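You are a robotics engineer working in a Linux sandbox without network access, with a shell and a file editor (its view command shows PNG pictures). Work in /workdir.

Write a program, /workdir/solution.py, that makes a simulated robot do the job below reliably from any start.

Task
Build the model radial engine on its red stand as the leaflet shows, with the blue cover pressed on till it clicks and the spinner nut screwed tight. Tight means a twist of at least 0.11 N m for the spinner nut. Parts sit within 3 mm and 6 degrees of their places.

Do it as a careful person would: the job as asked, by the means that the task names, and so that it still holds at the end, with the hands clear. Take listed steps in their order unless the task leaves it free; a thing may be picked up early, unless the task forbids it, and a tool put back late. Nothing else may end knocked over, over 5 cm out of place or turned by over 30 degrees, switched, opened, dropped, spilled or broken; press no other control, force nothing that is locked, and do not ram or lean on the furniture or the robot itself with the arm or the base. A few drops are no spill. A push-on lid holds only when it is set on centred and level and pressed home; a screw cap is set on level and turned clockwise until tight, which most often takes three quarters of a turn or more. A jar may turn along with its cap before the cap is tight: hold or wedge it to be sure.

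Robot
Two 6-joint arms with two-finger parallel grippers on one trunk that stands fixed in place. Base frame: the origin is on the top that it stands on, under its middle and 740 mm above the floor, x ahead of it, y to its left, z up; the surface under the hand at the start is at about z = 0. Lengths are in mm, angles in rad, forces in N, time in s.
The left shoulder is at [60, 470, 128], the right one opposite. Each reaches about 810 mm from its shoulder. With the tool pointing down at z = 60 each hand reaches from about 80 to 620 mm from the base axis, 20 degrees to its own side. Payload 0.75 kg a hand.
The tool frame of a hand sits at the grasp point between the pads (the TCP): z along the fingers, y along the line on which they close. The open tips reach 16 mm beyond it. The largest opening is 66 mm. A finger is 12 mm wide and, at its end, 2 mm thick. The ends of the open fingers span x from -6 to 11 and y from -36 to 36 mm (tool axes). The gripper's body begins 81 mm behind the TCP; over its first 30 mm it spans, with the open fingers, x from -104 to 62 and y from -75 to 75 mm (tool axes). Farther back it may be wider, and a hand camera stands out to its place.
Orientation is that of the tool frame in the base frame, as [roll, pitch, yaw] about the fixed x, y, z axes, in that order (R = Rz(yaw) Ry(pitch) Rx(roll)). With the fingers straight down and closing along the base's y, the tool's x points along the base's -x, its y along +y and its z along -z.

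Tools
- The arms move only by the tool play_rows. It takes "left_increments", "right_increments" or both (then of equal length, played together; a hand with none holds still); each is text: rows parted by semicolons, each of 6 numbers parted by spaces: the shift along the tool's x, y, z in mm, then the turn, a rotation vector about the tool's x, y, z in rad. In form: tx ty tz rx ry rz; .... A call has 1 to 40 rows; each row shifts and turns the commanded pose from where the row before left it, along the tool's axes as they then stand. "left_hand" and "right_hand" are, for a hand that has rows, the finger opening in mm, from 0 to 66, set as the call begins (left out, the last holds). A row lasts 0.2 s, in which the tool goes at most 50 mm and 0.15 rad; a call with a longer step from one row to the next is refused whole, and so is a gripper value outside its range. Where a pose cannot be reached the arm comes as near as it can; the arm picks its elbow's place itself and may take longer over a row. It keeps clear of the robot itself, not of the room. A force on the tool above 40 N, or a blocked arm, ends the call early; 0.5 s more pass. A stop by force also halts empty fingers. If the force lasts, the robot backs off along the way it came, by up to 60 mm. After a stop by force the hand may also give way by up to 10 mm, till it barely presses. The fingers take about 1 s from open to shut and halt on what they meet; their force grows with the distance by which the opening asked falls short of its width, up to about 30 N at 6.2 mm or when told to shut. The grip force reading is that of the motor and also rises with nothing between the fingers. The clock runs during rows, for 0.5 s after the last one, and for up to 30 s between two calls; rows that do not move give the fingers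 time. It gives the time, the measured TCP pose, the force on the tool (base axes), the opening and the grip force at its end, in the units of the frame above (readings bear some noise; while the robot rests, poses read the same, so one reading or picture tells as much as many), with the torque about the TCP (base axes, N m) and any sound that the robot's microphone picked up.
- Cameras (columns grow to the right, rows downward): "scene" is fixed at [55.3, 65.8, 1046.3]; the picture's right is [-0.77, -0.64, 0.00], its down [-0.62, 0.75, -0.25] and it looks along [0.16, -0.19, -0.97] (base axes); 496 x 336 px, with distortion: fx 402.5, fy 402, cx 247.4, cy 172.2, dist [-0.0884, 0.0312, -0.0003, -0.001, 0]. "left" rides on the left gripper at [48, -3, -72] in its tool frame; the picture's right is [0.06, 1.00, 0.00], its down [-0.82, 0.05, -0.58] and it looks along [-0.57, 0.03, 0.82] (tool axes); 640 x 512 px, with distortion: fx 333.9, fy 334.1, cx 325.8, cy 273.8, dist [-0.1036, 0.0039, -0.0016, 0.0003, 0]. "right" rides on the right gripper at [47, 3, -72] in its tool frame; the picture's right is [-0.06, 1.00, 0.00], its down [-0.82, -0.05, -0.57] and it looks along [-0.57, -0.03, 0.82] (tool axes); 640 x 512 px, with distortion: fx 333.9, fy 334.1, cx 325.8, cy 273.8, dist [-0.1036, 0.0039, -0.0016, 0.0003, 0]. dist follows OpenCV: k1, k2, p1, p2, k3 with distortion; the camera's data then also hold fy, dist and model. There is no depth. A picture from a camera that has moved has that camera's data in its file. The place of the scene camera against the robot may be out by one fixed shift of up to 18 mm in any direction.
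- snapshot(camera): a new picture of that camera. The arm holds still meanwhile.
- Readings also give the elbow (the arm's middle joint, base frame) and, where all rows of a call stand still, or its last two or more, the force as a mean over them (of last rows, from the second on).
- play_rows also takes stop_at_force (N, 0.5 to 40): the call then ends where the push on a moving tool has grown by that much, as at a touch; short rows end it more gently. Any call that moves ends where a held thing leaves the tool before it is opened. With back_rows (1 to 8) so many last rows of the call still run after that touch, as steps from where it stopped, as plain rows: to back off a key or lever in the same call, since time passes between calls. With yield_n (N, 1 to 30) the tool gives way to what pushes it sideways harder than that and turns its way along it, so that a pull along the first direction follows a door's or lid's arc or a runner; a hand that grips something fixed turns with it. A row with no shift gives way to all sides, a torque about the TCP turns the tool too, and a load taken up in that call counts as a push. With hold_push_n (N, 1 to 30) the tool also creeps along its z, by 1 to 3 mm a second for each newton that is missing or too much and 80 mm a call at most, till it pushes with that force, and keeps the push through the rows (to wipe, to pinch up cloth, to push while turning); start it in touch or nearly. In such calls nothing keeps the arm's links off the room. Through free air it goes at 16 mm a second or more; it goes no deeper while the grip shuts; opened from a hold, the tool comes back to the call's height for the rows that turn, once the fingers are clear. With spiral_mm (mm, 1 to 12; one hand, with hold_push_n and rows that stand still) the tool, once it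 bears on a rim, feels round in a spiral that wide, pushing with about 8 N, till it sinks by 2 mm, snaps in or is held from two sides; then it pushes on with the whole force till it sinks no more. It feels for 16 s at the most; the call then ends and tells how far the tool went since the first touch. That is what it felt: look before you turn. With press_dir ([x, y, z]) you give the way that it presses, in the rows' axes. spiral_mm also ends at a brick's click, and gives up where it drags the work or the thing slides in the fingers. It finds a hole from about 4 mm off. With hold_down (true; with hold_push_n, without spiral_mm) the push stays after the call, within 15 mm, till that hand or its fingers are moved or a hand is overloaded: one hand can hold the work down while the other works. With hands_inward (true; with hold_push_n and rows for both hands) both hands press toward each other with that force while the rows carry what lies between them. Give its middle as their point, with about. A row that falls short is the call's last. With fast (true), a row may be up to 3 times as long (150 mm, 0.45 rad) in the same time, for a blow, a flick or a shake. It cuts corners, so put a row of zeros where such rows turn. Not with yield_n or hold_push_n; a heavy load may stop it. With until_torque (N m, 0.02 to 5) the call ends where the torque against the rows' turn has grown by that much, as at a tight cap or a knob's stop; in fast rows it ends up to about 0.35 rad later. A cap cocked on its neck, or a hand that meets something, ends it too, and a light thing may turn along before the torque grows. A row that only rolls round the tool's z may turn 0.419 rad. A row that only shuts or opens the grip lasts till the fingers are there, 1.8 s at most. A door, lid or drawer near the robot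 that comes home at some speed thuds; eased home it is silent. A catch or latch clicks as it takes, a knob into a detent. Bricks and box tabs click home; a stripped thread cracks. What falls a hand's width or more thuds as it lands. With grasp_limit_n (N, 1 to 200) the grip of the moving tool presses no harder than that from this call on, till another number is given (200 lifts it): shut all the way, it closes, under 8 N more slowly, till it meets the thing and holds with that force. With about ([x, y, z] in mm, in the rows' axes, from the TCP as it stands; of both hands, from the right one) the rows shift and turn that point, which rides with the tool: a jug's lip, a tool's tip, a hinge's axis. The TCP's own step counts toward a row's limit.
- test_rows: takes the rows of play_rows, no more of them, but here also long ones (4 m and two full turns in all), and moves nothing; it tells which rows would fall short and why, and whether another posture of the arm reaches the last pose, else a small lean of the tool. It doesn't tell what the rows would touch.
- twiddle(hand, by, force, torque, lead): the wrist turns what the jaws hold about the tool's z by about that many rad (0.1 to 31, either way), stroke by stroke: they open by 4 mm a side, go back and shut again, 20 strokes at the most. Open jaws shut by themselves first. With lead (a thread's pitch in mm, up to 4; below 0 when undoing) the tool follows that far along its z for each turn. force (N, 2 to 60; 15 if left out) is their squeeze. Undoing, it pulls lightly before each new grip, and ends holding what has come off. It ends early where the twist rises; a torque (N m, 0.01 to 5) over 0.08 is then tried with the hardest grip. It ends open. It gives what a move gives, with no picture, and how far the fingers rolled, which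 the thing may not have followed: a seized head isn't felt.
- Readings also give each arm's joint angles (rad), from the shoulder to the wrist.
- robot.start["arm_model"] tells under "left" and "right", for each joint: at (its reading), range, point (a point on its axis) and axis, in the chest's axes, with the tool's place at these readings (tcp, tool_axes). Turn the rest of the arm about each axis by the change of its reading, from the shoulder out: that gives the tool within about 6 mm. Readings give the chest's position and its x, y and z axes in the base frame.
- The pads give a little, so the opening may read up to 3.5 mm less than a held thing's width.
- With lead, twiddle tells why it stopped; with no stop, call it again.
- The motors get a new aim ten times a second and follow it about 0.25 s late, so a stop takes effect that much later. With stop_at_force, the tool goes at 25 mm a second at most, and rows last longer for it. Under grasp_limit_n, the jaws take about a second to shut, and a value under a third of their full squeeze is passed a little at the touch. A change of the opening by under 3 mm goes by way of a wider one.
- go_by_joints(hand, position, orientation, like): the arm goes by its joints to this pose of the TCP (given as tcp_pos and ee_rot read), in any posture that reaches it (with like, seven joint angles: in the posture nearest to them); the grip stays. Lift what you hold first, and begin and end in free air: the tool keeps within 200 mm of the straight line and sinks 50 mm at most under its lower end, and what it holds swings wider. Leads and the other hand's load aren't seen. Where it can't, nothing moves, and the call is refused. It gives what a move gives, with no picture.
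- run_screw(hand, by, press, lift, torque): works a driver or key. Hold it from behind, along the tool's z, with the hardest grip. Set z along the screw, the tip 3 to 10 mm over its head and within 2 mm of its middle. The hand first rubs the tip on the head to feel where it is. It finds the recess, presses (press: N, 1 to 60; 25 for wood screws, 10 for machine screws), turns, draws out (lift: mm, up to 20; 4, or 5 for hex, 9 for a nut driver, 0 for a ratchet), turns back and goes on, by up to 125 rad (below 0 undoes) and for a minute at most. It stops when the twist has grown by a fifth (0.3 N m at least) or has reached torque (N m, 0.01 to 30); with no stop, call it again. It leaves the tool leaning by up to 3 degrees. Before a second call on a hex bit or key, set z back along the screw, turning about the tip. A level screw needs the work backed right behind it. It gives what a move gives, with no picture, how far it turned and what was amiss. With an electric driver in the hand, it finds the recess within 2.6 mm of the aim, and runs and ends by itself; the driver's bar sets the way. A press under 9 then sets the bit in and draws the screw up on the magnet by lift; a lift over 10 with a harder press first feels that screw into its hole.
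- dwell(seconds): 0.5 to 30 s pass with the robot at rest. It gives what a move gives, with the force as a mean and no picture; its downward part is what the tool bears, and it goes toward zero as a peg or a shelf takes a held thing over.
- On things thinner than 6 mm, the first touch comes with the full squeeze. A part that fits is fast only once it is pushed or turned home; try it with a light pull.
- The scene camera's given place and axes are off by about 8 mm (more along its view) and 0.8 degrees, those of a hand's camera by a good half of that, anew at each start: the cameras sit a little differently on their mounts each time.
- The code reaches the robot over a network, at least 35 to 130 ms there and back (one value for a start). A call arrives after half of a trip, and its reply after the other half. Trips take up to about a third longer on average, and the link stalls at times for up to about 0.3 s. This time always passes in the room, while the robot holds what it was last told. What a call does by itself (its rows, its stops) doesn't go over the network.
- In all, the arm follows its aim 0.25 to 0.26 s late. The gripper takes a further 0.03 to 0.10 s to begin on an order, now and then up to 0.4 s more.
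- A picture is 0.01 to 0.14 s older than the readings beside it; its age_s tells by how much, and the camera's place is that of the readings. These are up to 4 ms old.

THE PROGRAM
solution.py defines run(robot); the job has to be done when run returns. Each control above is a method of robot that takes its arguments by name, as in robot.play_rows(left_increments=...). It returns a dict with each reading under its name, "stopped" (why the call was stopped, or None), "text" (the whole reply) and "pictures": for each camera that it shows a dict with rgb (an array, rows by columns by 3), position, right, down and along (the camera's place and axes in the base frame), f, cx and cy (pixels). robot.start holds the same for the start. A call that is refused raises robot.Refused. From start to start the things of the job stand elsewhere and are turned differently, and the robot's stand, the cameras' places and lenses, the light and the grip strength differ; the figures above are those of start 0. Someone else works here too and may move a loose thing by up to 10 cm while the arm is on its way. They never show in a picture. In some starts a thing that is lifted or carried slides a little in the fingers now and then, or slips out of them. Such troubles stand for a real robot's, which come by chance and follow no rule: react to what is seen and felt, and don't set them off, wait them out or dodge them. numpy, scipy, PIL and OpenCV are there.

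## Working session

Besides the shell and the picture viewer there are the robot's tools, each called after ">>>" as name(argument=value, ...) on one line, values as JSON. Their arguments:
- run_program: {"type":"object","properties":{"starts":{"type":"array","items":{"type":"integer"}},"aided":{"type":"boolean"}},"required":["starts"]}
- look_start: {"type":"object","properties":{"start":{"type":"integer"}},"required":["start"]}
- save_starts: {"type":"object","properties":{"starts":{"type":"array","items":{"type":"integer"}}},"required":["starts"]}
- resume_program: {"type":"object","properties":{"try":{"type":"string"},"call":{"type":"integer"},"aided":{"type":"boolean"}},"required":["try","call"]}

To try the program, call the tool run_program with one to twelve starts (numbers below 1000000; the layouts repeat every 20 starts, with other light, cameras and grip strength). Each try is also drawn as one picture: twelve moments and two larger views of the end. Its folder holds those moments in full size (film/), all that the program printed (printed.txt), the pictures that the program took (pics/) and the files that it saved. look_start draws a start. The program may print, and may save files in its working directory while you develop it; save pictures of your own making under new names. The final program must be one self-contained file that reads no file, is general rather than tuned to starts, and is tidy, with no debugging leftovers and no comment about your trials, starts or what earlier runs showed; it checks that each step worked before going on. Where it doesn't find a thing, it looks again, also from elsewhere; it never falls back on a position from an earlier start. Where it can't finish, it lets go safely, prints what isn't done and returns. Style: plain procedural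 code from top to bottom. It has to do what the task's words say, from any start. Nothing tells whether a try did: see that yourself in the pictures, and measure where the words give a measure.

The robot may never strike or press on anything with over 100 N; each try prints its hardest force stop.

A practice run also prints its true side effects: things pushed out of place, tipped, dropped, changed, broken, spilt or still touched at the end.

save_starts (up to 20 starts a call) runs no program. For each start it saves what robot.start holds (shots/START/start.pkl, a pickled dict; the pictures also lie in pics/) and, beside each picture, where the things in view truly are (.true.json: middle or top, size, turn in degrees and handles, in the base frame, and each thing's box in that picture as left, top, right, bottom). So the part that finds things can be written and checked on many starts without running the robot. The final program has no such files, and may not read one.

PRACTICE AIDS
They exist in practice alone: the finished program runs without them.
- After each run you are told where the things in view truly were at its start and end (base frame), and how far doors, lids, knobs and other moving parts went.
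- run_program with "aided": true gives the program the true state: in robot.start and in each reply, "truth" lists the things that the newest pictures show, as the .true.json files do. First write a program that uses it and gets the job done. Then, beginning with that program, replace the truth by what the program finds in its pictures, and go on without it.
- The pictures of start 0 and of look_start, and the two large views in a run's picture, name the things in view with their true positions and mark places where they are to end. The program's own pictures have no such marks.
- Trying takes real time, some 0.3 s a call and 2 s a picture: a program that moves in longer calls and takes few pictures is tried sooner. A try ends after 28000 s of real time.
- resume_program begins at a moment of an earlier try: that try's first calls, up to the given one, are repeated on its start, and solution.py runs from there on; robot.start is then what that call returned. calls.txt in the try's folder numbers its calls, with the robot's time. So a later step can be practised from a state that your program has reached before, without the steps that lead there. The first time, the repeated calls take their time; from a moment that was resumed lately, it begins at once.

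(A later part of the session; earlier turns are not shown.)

```bash
cd /workdir; cat build.sh; wc -l src/*; cat /tmp/sub.py; ls runs | tail
```

```text
#!/bin/bash
# build.sh main.py ... -> debug build with those files; build.sh final -> clean build
cd /workdir/src
if [ "$1" = final ]; then cat [0-9]*.py | grep -v '# DBG' > ../solution.py
else cat [0-9]*.py dbg.py "$@" > ../solution.py; fi
python3 -m py_compile ../solution.py && wc -l ../solution.py
  153 src/10_math.py
  183 src/15_shapes.py
  214 src/20_motion.py
  106 src/25_world.py
  182 src/30_camera.py
  102 src/40_fit.py
  206 src/50_find.py
  188 src/55_survey.py
  195 src/60_plan.py
  268 src/70_handle.py
  148 src/75_nut.py
   35 src/80_start.py
   27 src/90_run.py
   78 src/dbg.py
 2085 total
def sub(f,a,b,n=1):
    f='/workdir/src/'+f
    s=open(f).read(); assert s.count(a)>=1,(f,a); open(f,'w').write(s.replace(a,b) if n==0 else s.replace(a,b,n))
def cut(f,a,b,new):
    """replace from the start of a up to (not including) b"""
    f='/workdir/src/'+f
    s=open(f).read(); i=s.index(a); j=s.index(b,i+1) if b else len(s); open(f,'w').write(s[:i]+new+s[j:])
016_start41
017_start43
017_start48
017_start60
018_start43
019_start43
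020_start43
021_start43
022_start43
023_start43
```

```bash
cd /workdir/src; cat 10_math.py 15_shapes.py 20_motion.py
```

```text
from itertools import product
from types import SimpleNamespace as Bag

import cv2
import numpy as np
from scipy.ndimage import map_coordinates
from scipy.optimize import least_squares
from scipy.spatial import ConvexHull
from scipy.spatial.transform import Rotation

DEG = np.pi / 180
UP = np.array([0., 0., 1.])
S = Bag()
RANDOM = np.random.default_rng(0)


class Trouble(Exception):
    """A step did not work out."""


# ---------------------------------------------------------------- poses (4 x 4, mm)

def pose(R=np.eye(3), p=(0, 0, 0)):
    T = np.zeros(np.broadcast_shapes(np.shape(R)[:-2], np.shape(p)[:-1]) + (4, 4))
    T[..., :3, :3], T[..., :3, 3], T[..., 3, 3] = R, p, 1
    return T


def shift(x=0., y=0., z=0.):
    return pose(p=(x, y, z))


def turn(x=0., y=0., z=0.):
    return pose(cv2.Rodrigues(np.array([x, y, z], float))[0])


def inv(T):
    R = np.swapaxes(T[..., :3, :3], -1, -2)
    return pose(R, -(R @ T[..., :3, 3:])[..., 0])


def rotvec(R):
    return Rotation.from_matrix(R[..., :3, :3]).as_rotvec()


def apply(T, X):
    """Points moved by one pose, or a row of points for each of many poses."""
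    return np.asarray(X, float) @ np.swapaxes(T[..., :3, :3], -1, -2) + (T[:3, 3] if T.ndim == 2 else T[..., None, :3, 3])


def nudged(T, d):
    """T shifted by d[:3] and turned about its own origin by d[3:], both in outer axes."""
    return pose(Rotation.from_rotvec(d[..., 3:]).as_matrix() @ T[..., :3, :3], T[..., :3, 3] + d[..., :3])


def difference(A, B):
    """The d with nudged(B, d) = A."""
    return np.concatenate([(A - B)[..., :3, 3], rotvec(A @ inv(B))], -1)


def norm(v):
    return np.linalg.norm(v, axis=-1)


def unit(v):
    return v / np.maximum(norm(v), 1e-9)[..., None]


def wrap(a, period=2 * np.pi):
    return (a + period / 2) % period - period / 2


def heading(T):
    return np.arctan2(T[..., 1, 0], T[..., 0, 0])


def tilt(T):
    return np.arccos(np.clip(T[..., 2, 2], -1, 1))


def circle(radius, z, n=24):
    a = np.arange(n) * 2 * np.pi / n
    return np.c_[radius * np.cos(a), radius * np.sin(a), np.full(n, float(z))]


def upright(yaw=0., lean=0.):
    """Tool pointing down with its camera looking towards yaw; lean > 0 makes the view steeper."""
    return turn(z=yaw) @ turn(y=np.pi + lean)


# ---------------------------------------------------------------- arm kinematics

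SHOULDER = np.array([60., 470., 128.])
UPPER, CRANK, FOREARM, TOOL = 300., 59.5, 300., 199.75
LOWEST = np.array([-2.95, -1.7, .42, -2.9, .25, -2.95])
HIGHEST = np.array([2.95, 1.15, 2.9, 2.9, 2.13, 2.95])


def hinge(angle, i, j):
    R = np.zeros(np.shape(angle) + (3, 3)) + np.eye(3)
    R[..., i, i] = R[..., j, j] = np.cos(angle)
    R[..., j, i], R[..., i, j] = np.sin(angle), -np.sin(angle)
    return R


def forward(arm, q):
    """Tool pose in the base frame for one set of joint angles or for many."""
    q = np.moveaxis(np.asarray(q, float), -1, 0)
    R = hinge(q[0], 0, 1) @ hinge(q[1], 2, 0)
    p = arm.shoulder + R @ [CRANK, 0, UPPER]
    R = R @ hinge(q[2], 2, 0)
    p = p + R[..., 2] * FOREARM
    R = R @ hinge(q[3], 0, 1) @ hinge(q[4], 2, 0) @ hinge(q[5], 0, 1)
    return pose(R, p + R[..., 2] * TOOL)


def inverse(arm, T):
    """Joint angles for tool poses in the base frame; a stretched arm where they are too far."""
    x, y, z = np.moveaxis(T[..., :3, 3] - T[..., :3, 2] * TOOL - arm.shoulder, -1, 0)
    upper, crank = np.hypot(UPPER, CRANK), np.arctan2(CRANK, UPPER)
    bend = np.arccos(np.clip((x * x + y * y + z * z - upper ** 2 - FOREARM ** 2) / (2 * upper * FOREARM), -1, 1))
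    waist, elbow = np.arctan2(y, x), bend + crank
    lift = np.arctan2(np.hypot(x, y), z) - crank - np.arctan2(FOREARM * np.sin(bend), upper + FOREARM * np.cos(bend))
    M = np.swapaxes(hinge(waist, 0, 1) @ hinge(lift + elbow, 2, 0), -1, -2) @ T[..., :3, :3]
    return np.stack([waist, lift, elbow, np.arctan2(M[..., 1, 2], M[..., 0, 2]),
                     np.arccos(np.clip(M[..., 2, 2], -1, 1)), np.arctan2(M[..., 2, 1], -M[..., 2, 0])], -1)


def stretch(q):
    """Horizontal distance from shoulder to wrist, in metres."""
    q = np.asarray(q)
    return (UPPER * np.sin(q[..., 1]) + CRANK * np.cos(q[..., 1])
            + FOREARM * np.sin(q[..., 1] + q[..., 2])) / 1000


def joint_errors(arm, q):
    """What the true joint angles have beyond their readings."""
    return arm.zero + arm.drift + np.multiply.outer(stretch(q) - .45, [0, arm.flex, 0, 0, 0, 0])


def tool_at(arm, q=None):
    """True tool pose in the work frame, whose origin lies under the middle of the stand."""
    q = arm.q if q is None else np.asarray(q)
    return arm.base @ forward(arm, q + joint_errors(arm, q))


def joints_for(arm, T):
    q = inverse(arm, inv(arm.base) @ T)
    return q - joint_errors(arm, q - arm.zero)


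def in_range(q):
    return np.all((q >= LOWEST) & (q <= HIGHEST), -1)


# ---------------------------------------------------------------- shapes

SECTOR = 2 * np.pi / 7
SHAFT_TOP = 135.
FAR = 14.


def solid(corners, triangles, distance, paint, T=np.eye(4)):
    """A piece of a shape: its mesh, wound outwards, its signed distance and its colour."""
    return Bag(corners=apply(T, corners), triangles=np.array(triangles), paint=paint,
               distance=lambda X: distance(apply(inv(T), X)))


def hull(corners, paint, T=np.eye(4)):
    corners = np.array(corners, float)
    convex = ConvexHull(corners)
    planes, triangles = convex.equations, convex.simplices
    a, b, c = corners[triangles.T]
    inwards = np.sum(np.cross(b - a, c - a) * planes[:, :3], 1) < 0
    triangles = np.where(inwards[:, None], triangles[:, ::-1], triangles)
    return solid(corners, triangles, lambda X: (X @ planes[:, :3].T + planes[:, 3]).max(-1), paint, T)


def prism(outline, low, high, paint, T=np.eye(4)):
    return hull([(x, y, z) for x, y, *_ in outline for z in (low, high)], paint, T)


def box(xs, ys, zs, paint, T=np.eye(4)):
    return prism([(x, y) for x in xs for y in ys], *zs, paint, T)


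def lathe(profile, paint, T=np.eye(4)):
    """A body turned about z; its profile of (r, z) runs anticlockwise."""
    a = np.array(profile, float)
    b = np.roll(a, -1, 0)
    n = int(np.clip(12 * np.sqrt(a[:, 0].max()), 16, 80))
    i, j = [m.ravel() for m in np.mgrid[:len(a), :n]]
    quads = np.c_[i * n + j, i * n + (j + 1) % n, (i + 1) % len(a) * n + (j + 1) % n, (i + 1) % len(a) * n + j]

    def distance(X):
        p = np.stack([np.hypot(X[..., 0], X[..., 1]) + 1e-6, X[..., 2]], -1)
        nearest, inside = np.inf, False
        for c, d in zip(a, b - a):
            e = p - c
            if c[0] or d[0]:
                nearest = np.minimum(nearest, norm(e - np.clip(e @ d / (d @ d), 0, 1)[..., None] * d))
            inside = inside ^ (((e[..., 1] >= 0) != (e[..., 1] >= d[1])) & ((e[..., 0] * d[1] - e[..., 1] * d[0]) * d[1] < 0))
        return np.where(inside, -nearest, nearest)

    return solid(np.vstack([circle(r, z, n) for r, z in a]), np.vstack([quads[:, :3], quads[:, [0, 2, 3]]]), distance, paint, T)


def tube(inner, outer, low, high, paint, T=np.eye(4)):
    return lathe([(inner, low), (outer, low), (outer, high), (inner, high)], paint, T)


def rod(a, b, radius, paint):
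    d = np.array(b, float) - a
    return tube(0, radius, 0, norm(d), paint, shift(*a) @ turn(z=np.arctan2(d[1], d[0])) @ turn(y=np.arccos(unit(d)[2])))


def spread(weights, count):
    """count indices, spread evenly over the weights, and how far into its own weight each one lies."""
    total = np.cumsum(weights)
    at = (np.arange(count) + .5) * total[-1] / count
    index = np.searchsorted(total, at)
    return index, (total[index] - at) / weights[index]


def skin_and_edges(piece, density):
    """Points on the faces (point, normal) and on the edges (point, direction, both faces' normals)."""
    a, b, c = piece.corners[piece.triangles.T]
    area = norm(np.cross(b - a, c - a)) / 2
    normals, real = unit(np.cross(b - a, c - a)), np.nonzero(area > 1e-6)[0]
    i, u = spread(area, int(area.sum() * density) + 8)
    u, v = np.sqrt(u)[:, None], (np.arange(len(i)) * .618034 % 1)[:, None]
    skin = np.stack([a[i] + u * ((1 - v) * (b - a)[i] + v * (c - a)[i]), normals[i]], 1)
    owner = {(t[k], t[k - 1]): f for f, t in zip(real, piece.triangles[real].tolist()) for k in range(3)}
    m, n, f, g = np.array([(m, n, f, owner[n, m]) for (m, n), f in owner.items()
                           if m < n and (n, m) in owner and normals[f] @ normals[owner[n, m]] < .9999]).T
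    d = piece.corners[n] - piece.corners[m]
    i, u = spread(norm(d), int(norm(d).sum() * np.sqrt(density)) + 8)
    return skin, np.stack([piece.corners[m[i]] + u[:, None] * d[i], unit(d[i]), normals[f[i]], normals[g[i]]], 1)


def shape(pieces, density=.6, headings=1, **facts):
    """Pieces joined: points on the faces and edges that lie bare, and a grid of signed distances."""
    corners = np.vstack([p.corners for p in pieces])
    low = np.floor(corners.min(0) - FAR)
    field = np.full(np.int32(corners.max(0) + FAR + 2 - low), FAR, np.float32)
    for p in pieces:
        cells = tuple(slice(int(a), int(b)) for a, b in zip(p.corners.min(0) - FAR - low, p.corners.max(0) + FAR + 1 - low))
        field[cells] = np.minimum(field[cells], p.distance(np.moveaxis(np.mgrid[cells], 0, -1) + low))

    skins, edges, paints = [], [], []
    for piece in pieces:
        def bare(X):
            return np.min([p.distance(X) for p in pieces if p is not piece] + [np.ones(len(X))], 0) > .02

        skin, edge = skin_and_edges(piece, density)
        X, _, a, b = np.moveaxis(edge, 1, 0)
        X, aside = X + .1 * unit(a + b), .3 * unit(a - b) * (np.sum(a * b, 1) < .9)[:, None]
        skins.append(skin[bare(skin[:, 0] + .3 * skin[:, 1])])
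        edges.append(edge[bare(X + aside) & bare(X - aside)])
        paints += [piece.paint] * len(skins[-1])
    skin, normals = np.moveaxis(np.vstack(skins), 1, 0)
    return Bag(field=field, low=low, skin=skin, normals=normals, paints=np.array(paints), edges=np.vstack(edges),
               corners=corners[ConvexHull(corners).vertices], radius=norm(corners).max(), middle=(corners.min(0) + corners.max(0)) / 2,
               headings=headings, **facts)


def distance_to(kind, X):
    """Signed distance from points in a shape's own frame to that shape, FAR at the most."""
    return map_coordinates(kind.field, np.moveaxis(X - kind.low, -1, 0), order=1, cval=FAR)


def cylinder_pieces():
    pieces = [box((-28.6, -24.4), (-8, 8), (-9, 8.8), 'steel'), box((-24.6, -17.9), (-5.1, 5.1), (-9, 8.8), 'steel'),
              tube(0, 11.5, -18.1, 10.6, 'black', turn(y=np.pi / 2)), box((10.6, 22.4), (-12.2, 12.2), (-12, 11.6), 'steel')]
    for s in (-1, 1):
        pieces += [box((18.9, 28), (4 * s, 10.5 * s), (5.6, 16), 'black'), rod((-17.7, 3 * s, 13.4), (21, 7.5 * s, 15), .8, 'steel')]
    return pieces


def crankcase_pieces():
    pieces = [lathe([(0, 11), (70, 11), (70, 20), (67, 23), (0, 23)], 'red'), tube(0, 33, 43, 48, 'steel'), tube(0, 20, 23, 43, 'black'),
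              prism(circle(24.3 / np.cos(SECTOR / 2), 0, 7), 47, 67, 'steel', turn(z=SECTOR / 2)),
              tube(0, 5, 66, 106, 'steel'), tube(0, 3, 105, SHAFT_TOP, 'steel')]
    for k in range(7):
        pieces.append(prism([(24, 9), (31.9, 9), (29.8, 14.4), (26.9, 19.3), (22, 13.1)], 47, 67, 'steel', turn(z=k * SECTOR)))
        pieces += [box((30, 32.5), (6 * s, 9.2 * s), (47, 67), 'steel', turn(z=k * SECTOR)) for s in (-1, 1)]
    for k in (.5, 2.5, 4.5, 5.5):
        pieces += [box((43, 63), (-4, 4), (22, 33), 'black', turn(z=k * SECTOR)), box((43, 50), (-4, 4), (22, 44), 'black', turn(z=k * SECTOR))]
    return pieces


def propeller_pieces():
    stations = [(10, 5.6, 4.8, 35), (22, 6.3, 4.3, 35), (36, 9.2, 3.4, 30), (52, 11.6, 2.8, 24), (72, 12.8, 2.3, 19),
                (98, 11.6, 1.8, 14), (115, 8.9, 1.5, 12), (127, 5.5, 1.1, 11), (135, 1, .5, 10)]
    sections = [apply(shift(x, 0, 6) @ turn(x=pitch * DEG) @ turn(y=np.pi / 2), circle(1, 0, 12) * [thick, wide, 0])
                for x, wide, thick, pitch in stations]
    return [tube(3.6, 12.9, 0, 12, 'wood')] + [hull(np.vstack(pair), 'wood', turn(z=a)) for pair in zip(sections, sections[1:]) for a in (0, np.pi)]


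def make_kinds():
    """The kit. Round parts have their origin in the middle of their underside."""
    level, flipped = [np.eye(4)], [turn(x=np.pi)]
    on_side = [turn(z=a * DEG) @ turn(y=np.pi / 2) for a in range(0, 360, 30)]
    rolls = [[turn(z=a) @ turn(x=roll * DEG) for a in (0, np.pi)] for roll in (0, 90, -90, 180)]
    cover = [(5.3, 0), (31.9, 0), (31.9, 6.8), (15.9, 7), (15.9, 18.6), (14.9, 19.6), (5.3, 19.6)]
    housing = [(5.2, 0), (16.4, 0), (16.1, 5), (15, 10), (12.8, 14.5), (10.1, 18), (5.2, 18)]
    nut = [(0, 0), (12.8, 0), (12.8, 10.2), (11.3, 10.2), (10.8, 13), (9.2, 17.5), (5.5, 21.8), (2, 23.7), (0, 24)]
    kinds = Bag(
        fingertips=shape([hull((FINGER[:2].reshape(-1, 3) + [0, 33, 0]) * [1, side, 1], 'black') for side in (-1, 1)], name='fingertips'),
        crankcase=shape(crankcase_pieces(), .4, name='crankcase'),
        exhaust=shape([lathe(circle(5, 0, 20)[:, :2] + [56.5, 5], 'copper')], .3, name='exhaust ring', lies=level, odd_lies=[]),
        cylinder=shape(cylinder_pieces(), name='finned cylinder', headings=12, lies=sum(rolls[:3], []),
                       odd_lies=rolls[3] + [turn(z=a * DEG) @ turn(y=-np.pi / 2) for a in range(0, 360, 30)]),
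        cover=shape([lathe(cover, 'blue')], name='blue cover', lies=level, odd_lies=flipped),
        ignition=shape([tube(16.9, 22.4, 0, 9.5, 'brass')], name='ignition ring', lies=level, odd_lies=[]),
        housing=shape([lathe(housing, 'steel')], name='gear housing', lies=level, odd_lies=flipped + on_side),
        propeller=shape(propeller_pieces(), .3, name='wooden propeller', headings=45, lies=level, odd_lies=[]),
        spacer=shape([lathe([(3.6, 0), (11.4, 0), (11.15, 8), (3.6, 8)], 'black')], name='hub spacer', lies=level, odd_lies=on_side[:6]),
        nut=shape([lathe(nut, 'brass')], name='spinner nut', lies=level, odd_lies=on_side))
    kinds.housing.paints[np.abs(kinds.housing.normals[:, 2]) < .9] = 'shiny'
    return kinds


FINGERTIP, PADS = np.array([3.1, 0, 16]), np.array([3., 0, 10])
FINGER = np.array([[(x, y, z) for x in xs for y in ys] for xs, ys, z in (
    ((-1.9, 8.1), (.2, 1.8), 16), ((-9.3, 13.5), (1.8, 11.4), -9), ((-24, 24), (4, 28), -50), ((-30, 30), (5, 40), -81))], float)


def make_hand():
    """Points on a finger, and on the gripper's body and the wrist, in tool axes."""
    tip, root = hull(FINGER[:2].reshape(-1, 3), ''), hull(FINGER[1:].reshape(-1, 3), '')
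    finger = [skin_and_edges(piece, density)[which][:, 0]
              for piece, which, density in ((tip, 0, .1), (tip, 1, .3), (root, 0, .012), (root, 1, .02))]
    body = [box((-45, 30), (-75, 75), (-111, -81), ''), box((30, 64), (-22, 22), (-110, -68), ''),
            box((-120, -45), (-32, 32), (-145, -92), ''), box((-45, 45), (-40, 40), (-240, -111), '')]
    return np.vstack(finger), np.vstack([points[:, 0] for piece in body for points in skin_and_edges(piece, .004)])


# ---------------------------------------------------------------- moving

OPEN = 66.
STIFFNESS = np.array([43, 265, 227, 10, 37, 10]) * 1e3  # N mm a radian


def call(control, **args):
    reply = getattr(S.robot, control)(**args)
    take_readings(reply)
    return reply


def read_pose(reply, name):
    return pose(Rotation.from_euler('xyz', reply[name + '_ee_rot']).as_matrix(), reply[name + '_tcp_pos'])


def take_readings(reply):
    for arm in S.arms:
        if arm.name + '_tcp_pos' in reply:
            arm.q = inverse(arm, read_pose(reply, arm.name))
            arm.width = reply[arm.name + '_grip_width']
            arm.twist = reply[arm.name + '_ft_torque'][2]
            arm.squeeze = reply[arm.name + '_finger_force']  # DBG
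    if any(sound in str(reply.get('heard')) for sound in ('snap', 'click')):
        S.clicks += 1


def friction_band(arm, q):
    """Reading minus command at which each joint starts to move up (row 0) or down (row 1)."""
    load = stretch(q)
    return arm.band + 1e-3 * np.array([[-2.5, -11 + 30 * load, -3, -3, -3.5, -4],
                                       [2.5, 8 + 62 * load, 17, 3, 3.5, 4]])


def lag_for(arm, q, motion):
    """The lag of joints that move by motion; the middle of the band for those that hardly do."""
    low, high = friction_band(arm, q)
    return (low + high) / 2 - np.clip(motion / 1.2e-3, -1, 1) * (high - low) / 2


def learn_friction(arm, way):
    """After a slow move in free air each joint that went up or down lags by the edge of its band."""
    band, lag = friction_band(arm, arm.q), arm.q - arm.aim
    for row, sign in enumerate((1, -1)):
        surprise = np.clip(lag - band[row], -.008, .008)
        arm.band[row] += .35 * surprise * ((way == sign) | (surprise * sign < 0))
    arm.band += np.outer([-.5, .5], np.maximum(.002 - np.diff(friction_band(arm, arm.q), axis=0)[0], 0))


def as_text(rows):
    return '; '.join(' '.join('%.5f' % v for v in row) for row in rows)


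def went_through(arm, reply, aim):
    """Note the command that a move has left. False if the robot cut the move short."""
    cut = reply['stopped'] or any('out of reach' in key for key in reply)
    arm.aim = arm.q.copy() if cut else aim
    arm.aim_known = arm.aim_known and not cut
    if arm.load and (arm.width < arm.load.gap - 7 or 'left the tool' in str(reply['stopped'])):
        thing, arm.load = arm.load, None
        thing.pose = tool_at(arm) @ thing.in_hand
        lose(thing)
        raise Trouble('the %s slipped out of the fingers' % thing.kind.name)
    return not cut


def play(arm, aims, grip=None, rest=0, **options):
    """Command the joint angles in aims, a row each."""
    if not len(aims):
        aims, rest = [arm.aim], rest - 1
    aims = np.array(list(aims) + [aims[-1]] * rest)
    for first in range(0, len(aims), 40):
        part = aims[first:first + 40]
        T = forward(arm, np.vstack([arm.aim, part]))
        steps = [inv(a) @ b for a, b in zip(T, T[1:])]
        args = {arm.name + '_increments': as_text(np.r_[s[:3, 3], rotvec(s)] for s in steps)}
        if grip is not None and first == 0:
            args[arm.name + '_hand'] = arm.grip = float(np.clip(grip, 0, OPEN))
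        if not went_through(arm, call('play_rows', **args, **options), part[-1]):
            return False
    return True


def steer(arm, aim):
    """In free air: command joint angles absolutely, which is more exact than rows are."""
    aim = np.clip(aim, LOWEST - .08, HIGHEST + .06)
    T = forward(arm, aim)
    like = np.insert(aim * [-arm.side, 1, 1, -arm.side, 1, -arm.side], 2, 0)
    try:
        reply = call('go_by_joints', hand=arm.name, position=T[:3, 3].tolist(), like=like.tolist(),
                     orientation=Rotation.from_matrix(T[:3, :3]).as_euler('xyz').tolist())
    except S.robot.Refused:
        dbg('REFUSED', __import__('sys').exc_info()[1])  # DBG
        return play(arm, between(arm, arm.aim, aim), rest=1)
    arm.aim_known = True
    return went_through(arm, reply, aim)


def between(arm, a, b, step=36., swing=.125):
    """Joint angles from a to b, close enough together to be a row each."""
    for n in range(1, 200):
        path = np.linspace(a, b, n + 1)
        T = forward(arm, path)
        if (norm(np.diff(T[:, :3, 3], axis=0)).max() <= step
                and norm(rotvec(np.swapaxes(T[:-1], 1, 2) @ T[1:])).max() <= swing):
            return list(path[1:])


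def follow(arm, path, grip=None, rest=0, **options):
    """Go through joint angles, leading each joint by its friction."""
    ahead = np.diff(np.vstack([arm.q, path]), axis=0)
    ahead = ahead + np.vstack([ahead[1:], ahead[-1:]])
    aims = []
    for q, motion in zip(path, ahead):
        aims += between(arm, aims[-1] if aims else arm.aim, q - lag_for(arm, q, motion), 49, .148)
    return play(arm, aims, grip, rest, **options)


def glide(arm, T, step=10., grip=None, rest=1, free=True):
    """Move the tool along a straight line, step mm a row."""
    start, before = tool_at(arm), arm.q
    d = difference(T, start)
    n = int(max(norm(d[:3]) / step, norm(d[3:]) / .08)) + 1
    path = [joints_for(arm, nudged(start, d * (i + 1) / n)) for i in range(n)]
    path = np.clip(path, LOWEST - [.08, .08, .12, .08, .1, .08], HIGHEST + .05)
    done = follow(arm, path, grip, rest)
    if done and free and n > 2:
        last = path[-1] - path[-3]
        learn_friction(arm, np.sign(last) * (np.abs(last) > .005) * ((arm.q - before) * np.sign(last) > .005))
    return done


def jacobian(arm, point=(0, 0, 0)):
    """How a point of the tool shifts and turns with each joint."""
    T = tool_at(arm, arm.q + np.vstack([np.zeros(6), 1e-5 * np.eye(6)])) @ shift(*point)
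    return np.array([difference(moved, T[0]) for moved in T[1:]]).T * 1e5


def inch(arm, motion):
    """In free air: move some joints a little, and take the pull off the others so that they stay."""
    before, way = arm.q, np.sign(motion)
    lead, lag = lag_for(arm, before, way), arm.q - arm.aim
    lead = np.where((lag - lead) * way < 0, np.clip(lag, lead - .006, lead + .006), lead)
    done = steer(arm, before + motion - lead)
    if done:
        learn_friction(arm, way * ((arm.q - before) * way > .003))
    return done


def relax(arm):
    """Take the pull off all joints."""
    play(arm, between(arm, arm.aim, arm.q - lag_for(arm, arm.q, 0)), rest=1)


def settle(arm, T, across, along, angle, point=FINGERTIP, tries=4):
    """Bring a point of the tool to where T puts it, with as few of the large joints as will do."""
    scale = np.r_[1, 1, .5, 25, 25, 25]
    for _ in range(tries):
        miss = difference(T @ shift(*point), tool_at(arm) @ shift(*point))
        if norm(miss[:2]) < across and abs(miss[2]) < along and norm(miss[3:]) < angle:
            return
        J = jacobian(arm, point)
        miss[2] *= abs(miss[2]) > .8 * along
        for joints in ([3, 4, 5], [1, 3, 4, 5], [0, 1, 3, 4, 5], [1, 2, 3, 4, 5], range(6)):
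            motion = np.zeros(6)
            motion[joints] = np.linalg.lstsq((J * scale[:, None])[:, joints], miss * scale, rcond=None)[0]
            left = miss - J @ motion
            if norm(left[:2]) < .6 * across and abs(left[2]) < .6 * along and norm(left[3:]) < .8 * angle:
                break
        if not inch(arm, np.clip(motion, -.12, .12) * (np.abs(motion) > .0012)):
            return
    dbg('   unsettled', difference(T @ shift(*point), tool_at(arm) @ shift(*point)) / [1, 1, 1, DEG, DEG, DEG])  # DBG


def line_up(arm, point, target, across):
    """Turn the wrist till the shoulder alone would swing a point of the tool through target.
    The wrist's joints move in small jerks, so each is tried until it lands well and then left alone."""
    for attempt in range(14):
        J = jacobian(arm, point)[:3, [1, 3, 4]]
        wrist = np.linalg.solve(J, target - apply(tool_at(arm), point))[1:]
        off = np.abs(wrist) * norm(J[:2, 1:].T) > across * (1 + attempt / 14)
        if not off.any() and attempt:
            break
        inch(arm, np.r_[0, 0, 0, np.clip(wrist, -.04, .04) * off, 0])
    dbg('   lined up', attempt, wrist * norm(J[:2, 1:].T))  # DBG


def swing(arm, point, depth):
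    """Lower a point of the tool, or raise it, by the shoulder alone; the other joints stay stuck."""
    motion = np.array([0, -depth / jacobian(arm, point)[2, 1], 0, 0, 0, 0])
    start = arm.q - lag_for(arm, arm.q, motion)
    start[1] = (max if depth > 0 else min)(start[1], arm.aim[1])
    return play(arm, between(arm, arm.aim, start + motion, 2.5), rest=2)


def plunge(arm, T, point=(0, 0, 0), step=2.5):
    """A short way down or up to T by the shoulder, while the wrist keeps a point of the tool on its line."""
    joints, motion = [1, 3, 4, 5], np.zeros(6)
    miss = difference(T @ shift(*point), tool_at(arm) @ shift(*point))
    motion[joints] = np.linalg.solve(jacobian(arm, point)[[0, 1, 2, 5]][:, joints], miss[[0, 1, 2, 5]])
    return follow(arm, arm.q + np.outer(np.linspace(0, 1, int(abs(miss[2]) / step) + 2)[1:], np.clip(motion, -.1, .1)), rest=2)


def set_grip(arm, width, rest=3, **options):
    play(arm, [], width, rest, **options)


def bear_down(arm, force, point=(0, 0, 0), rest=2):
    """Press a point of the tool down with about this many newtons, by the shoulder; the other joints only stand firm."""
    torque = jacobian(arm, point)[2] * -force
    aim = arm.q - lag_for(arm, arm.q, np.array([0, .01, 0, 0, 0, 0]) * (force > 0)) + torque / STIFFNESS * [0, 1, 1, 1, 1, 0]
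    return play(arm, np.linspace(arm.aim, aim, 3)[1:], rest=rest)
```

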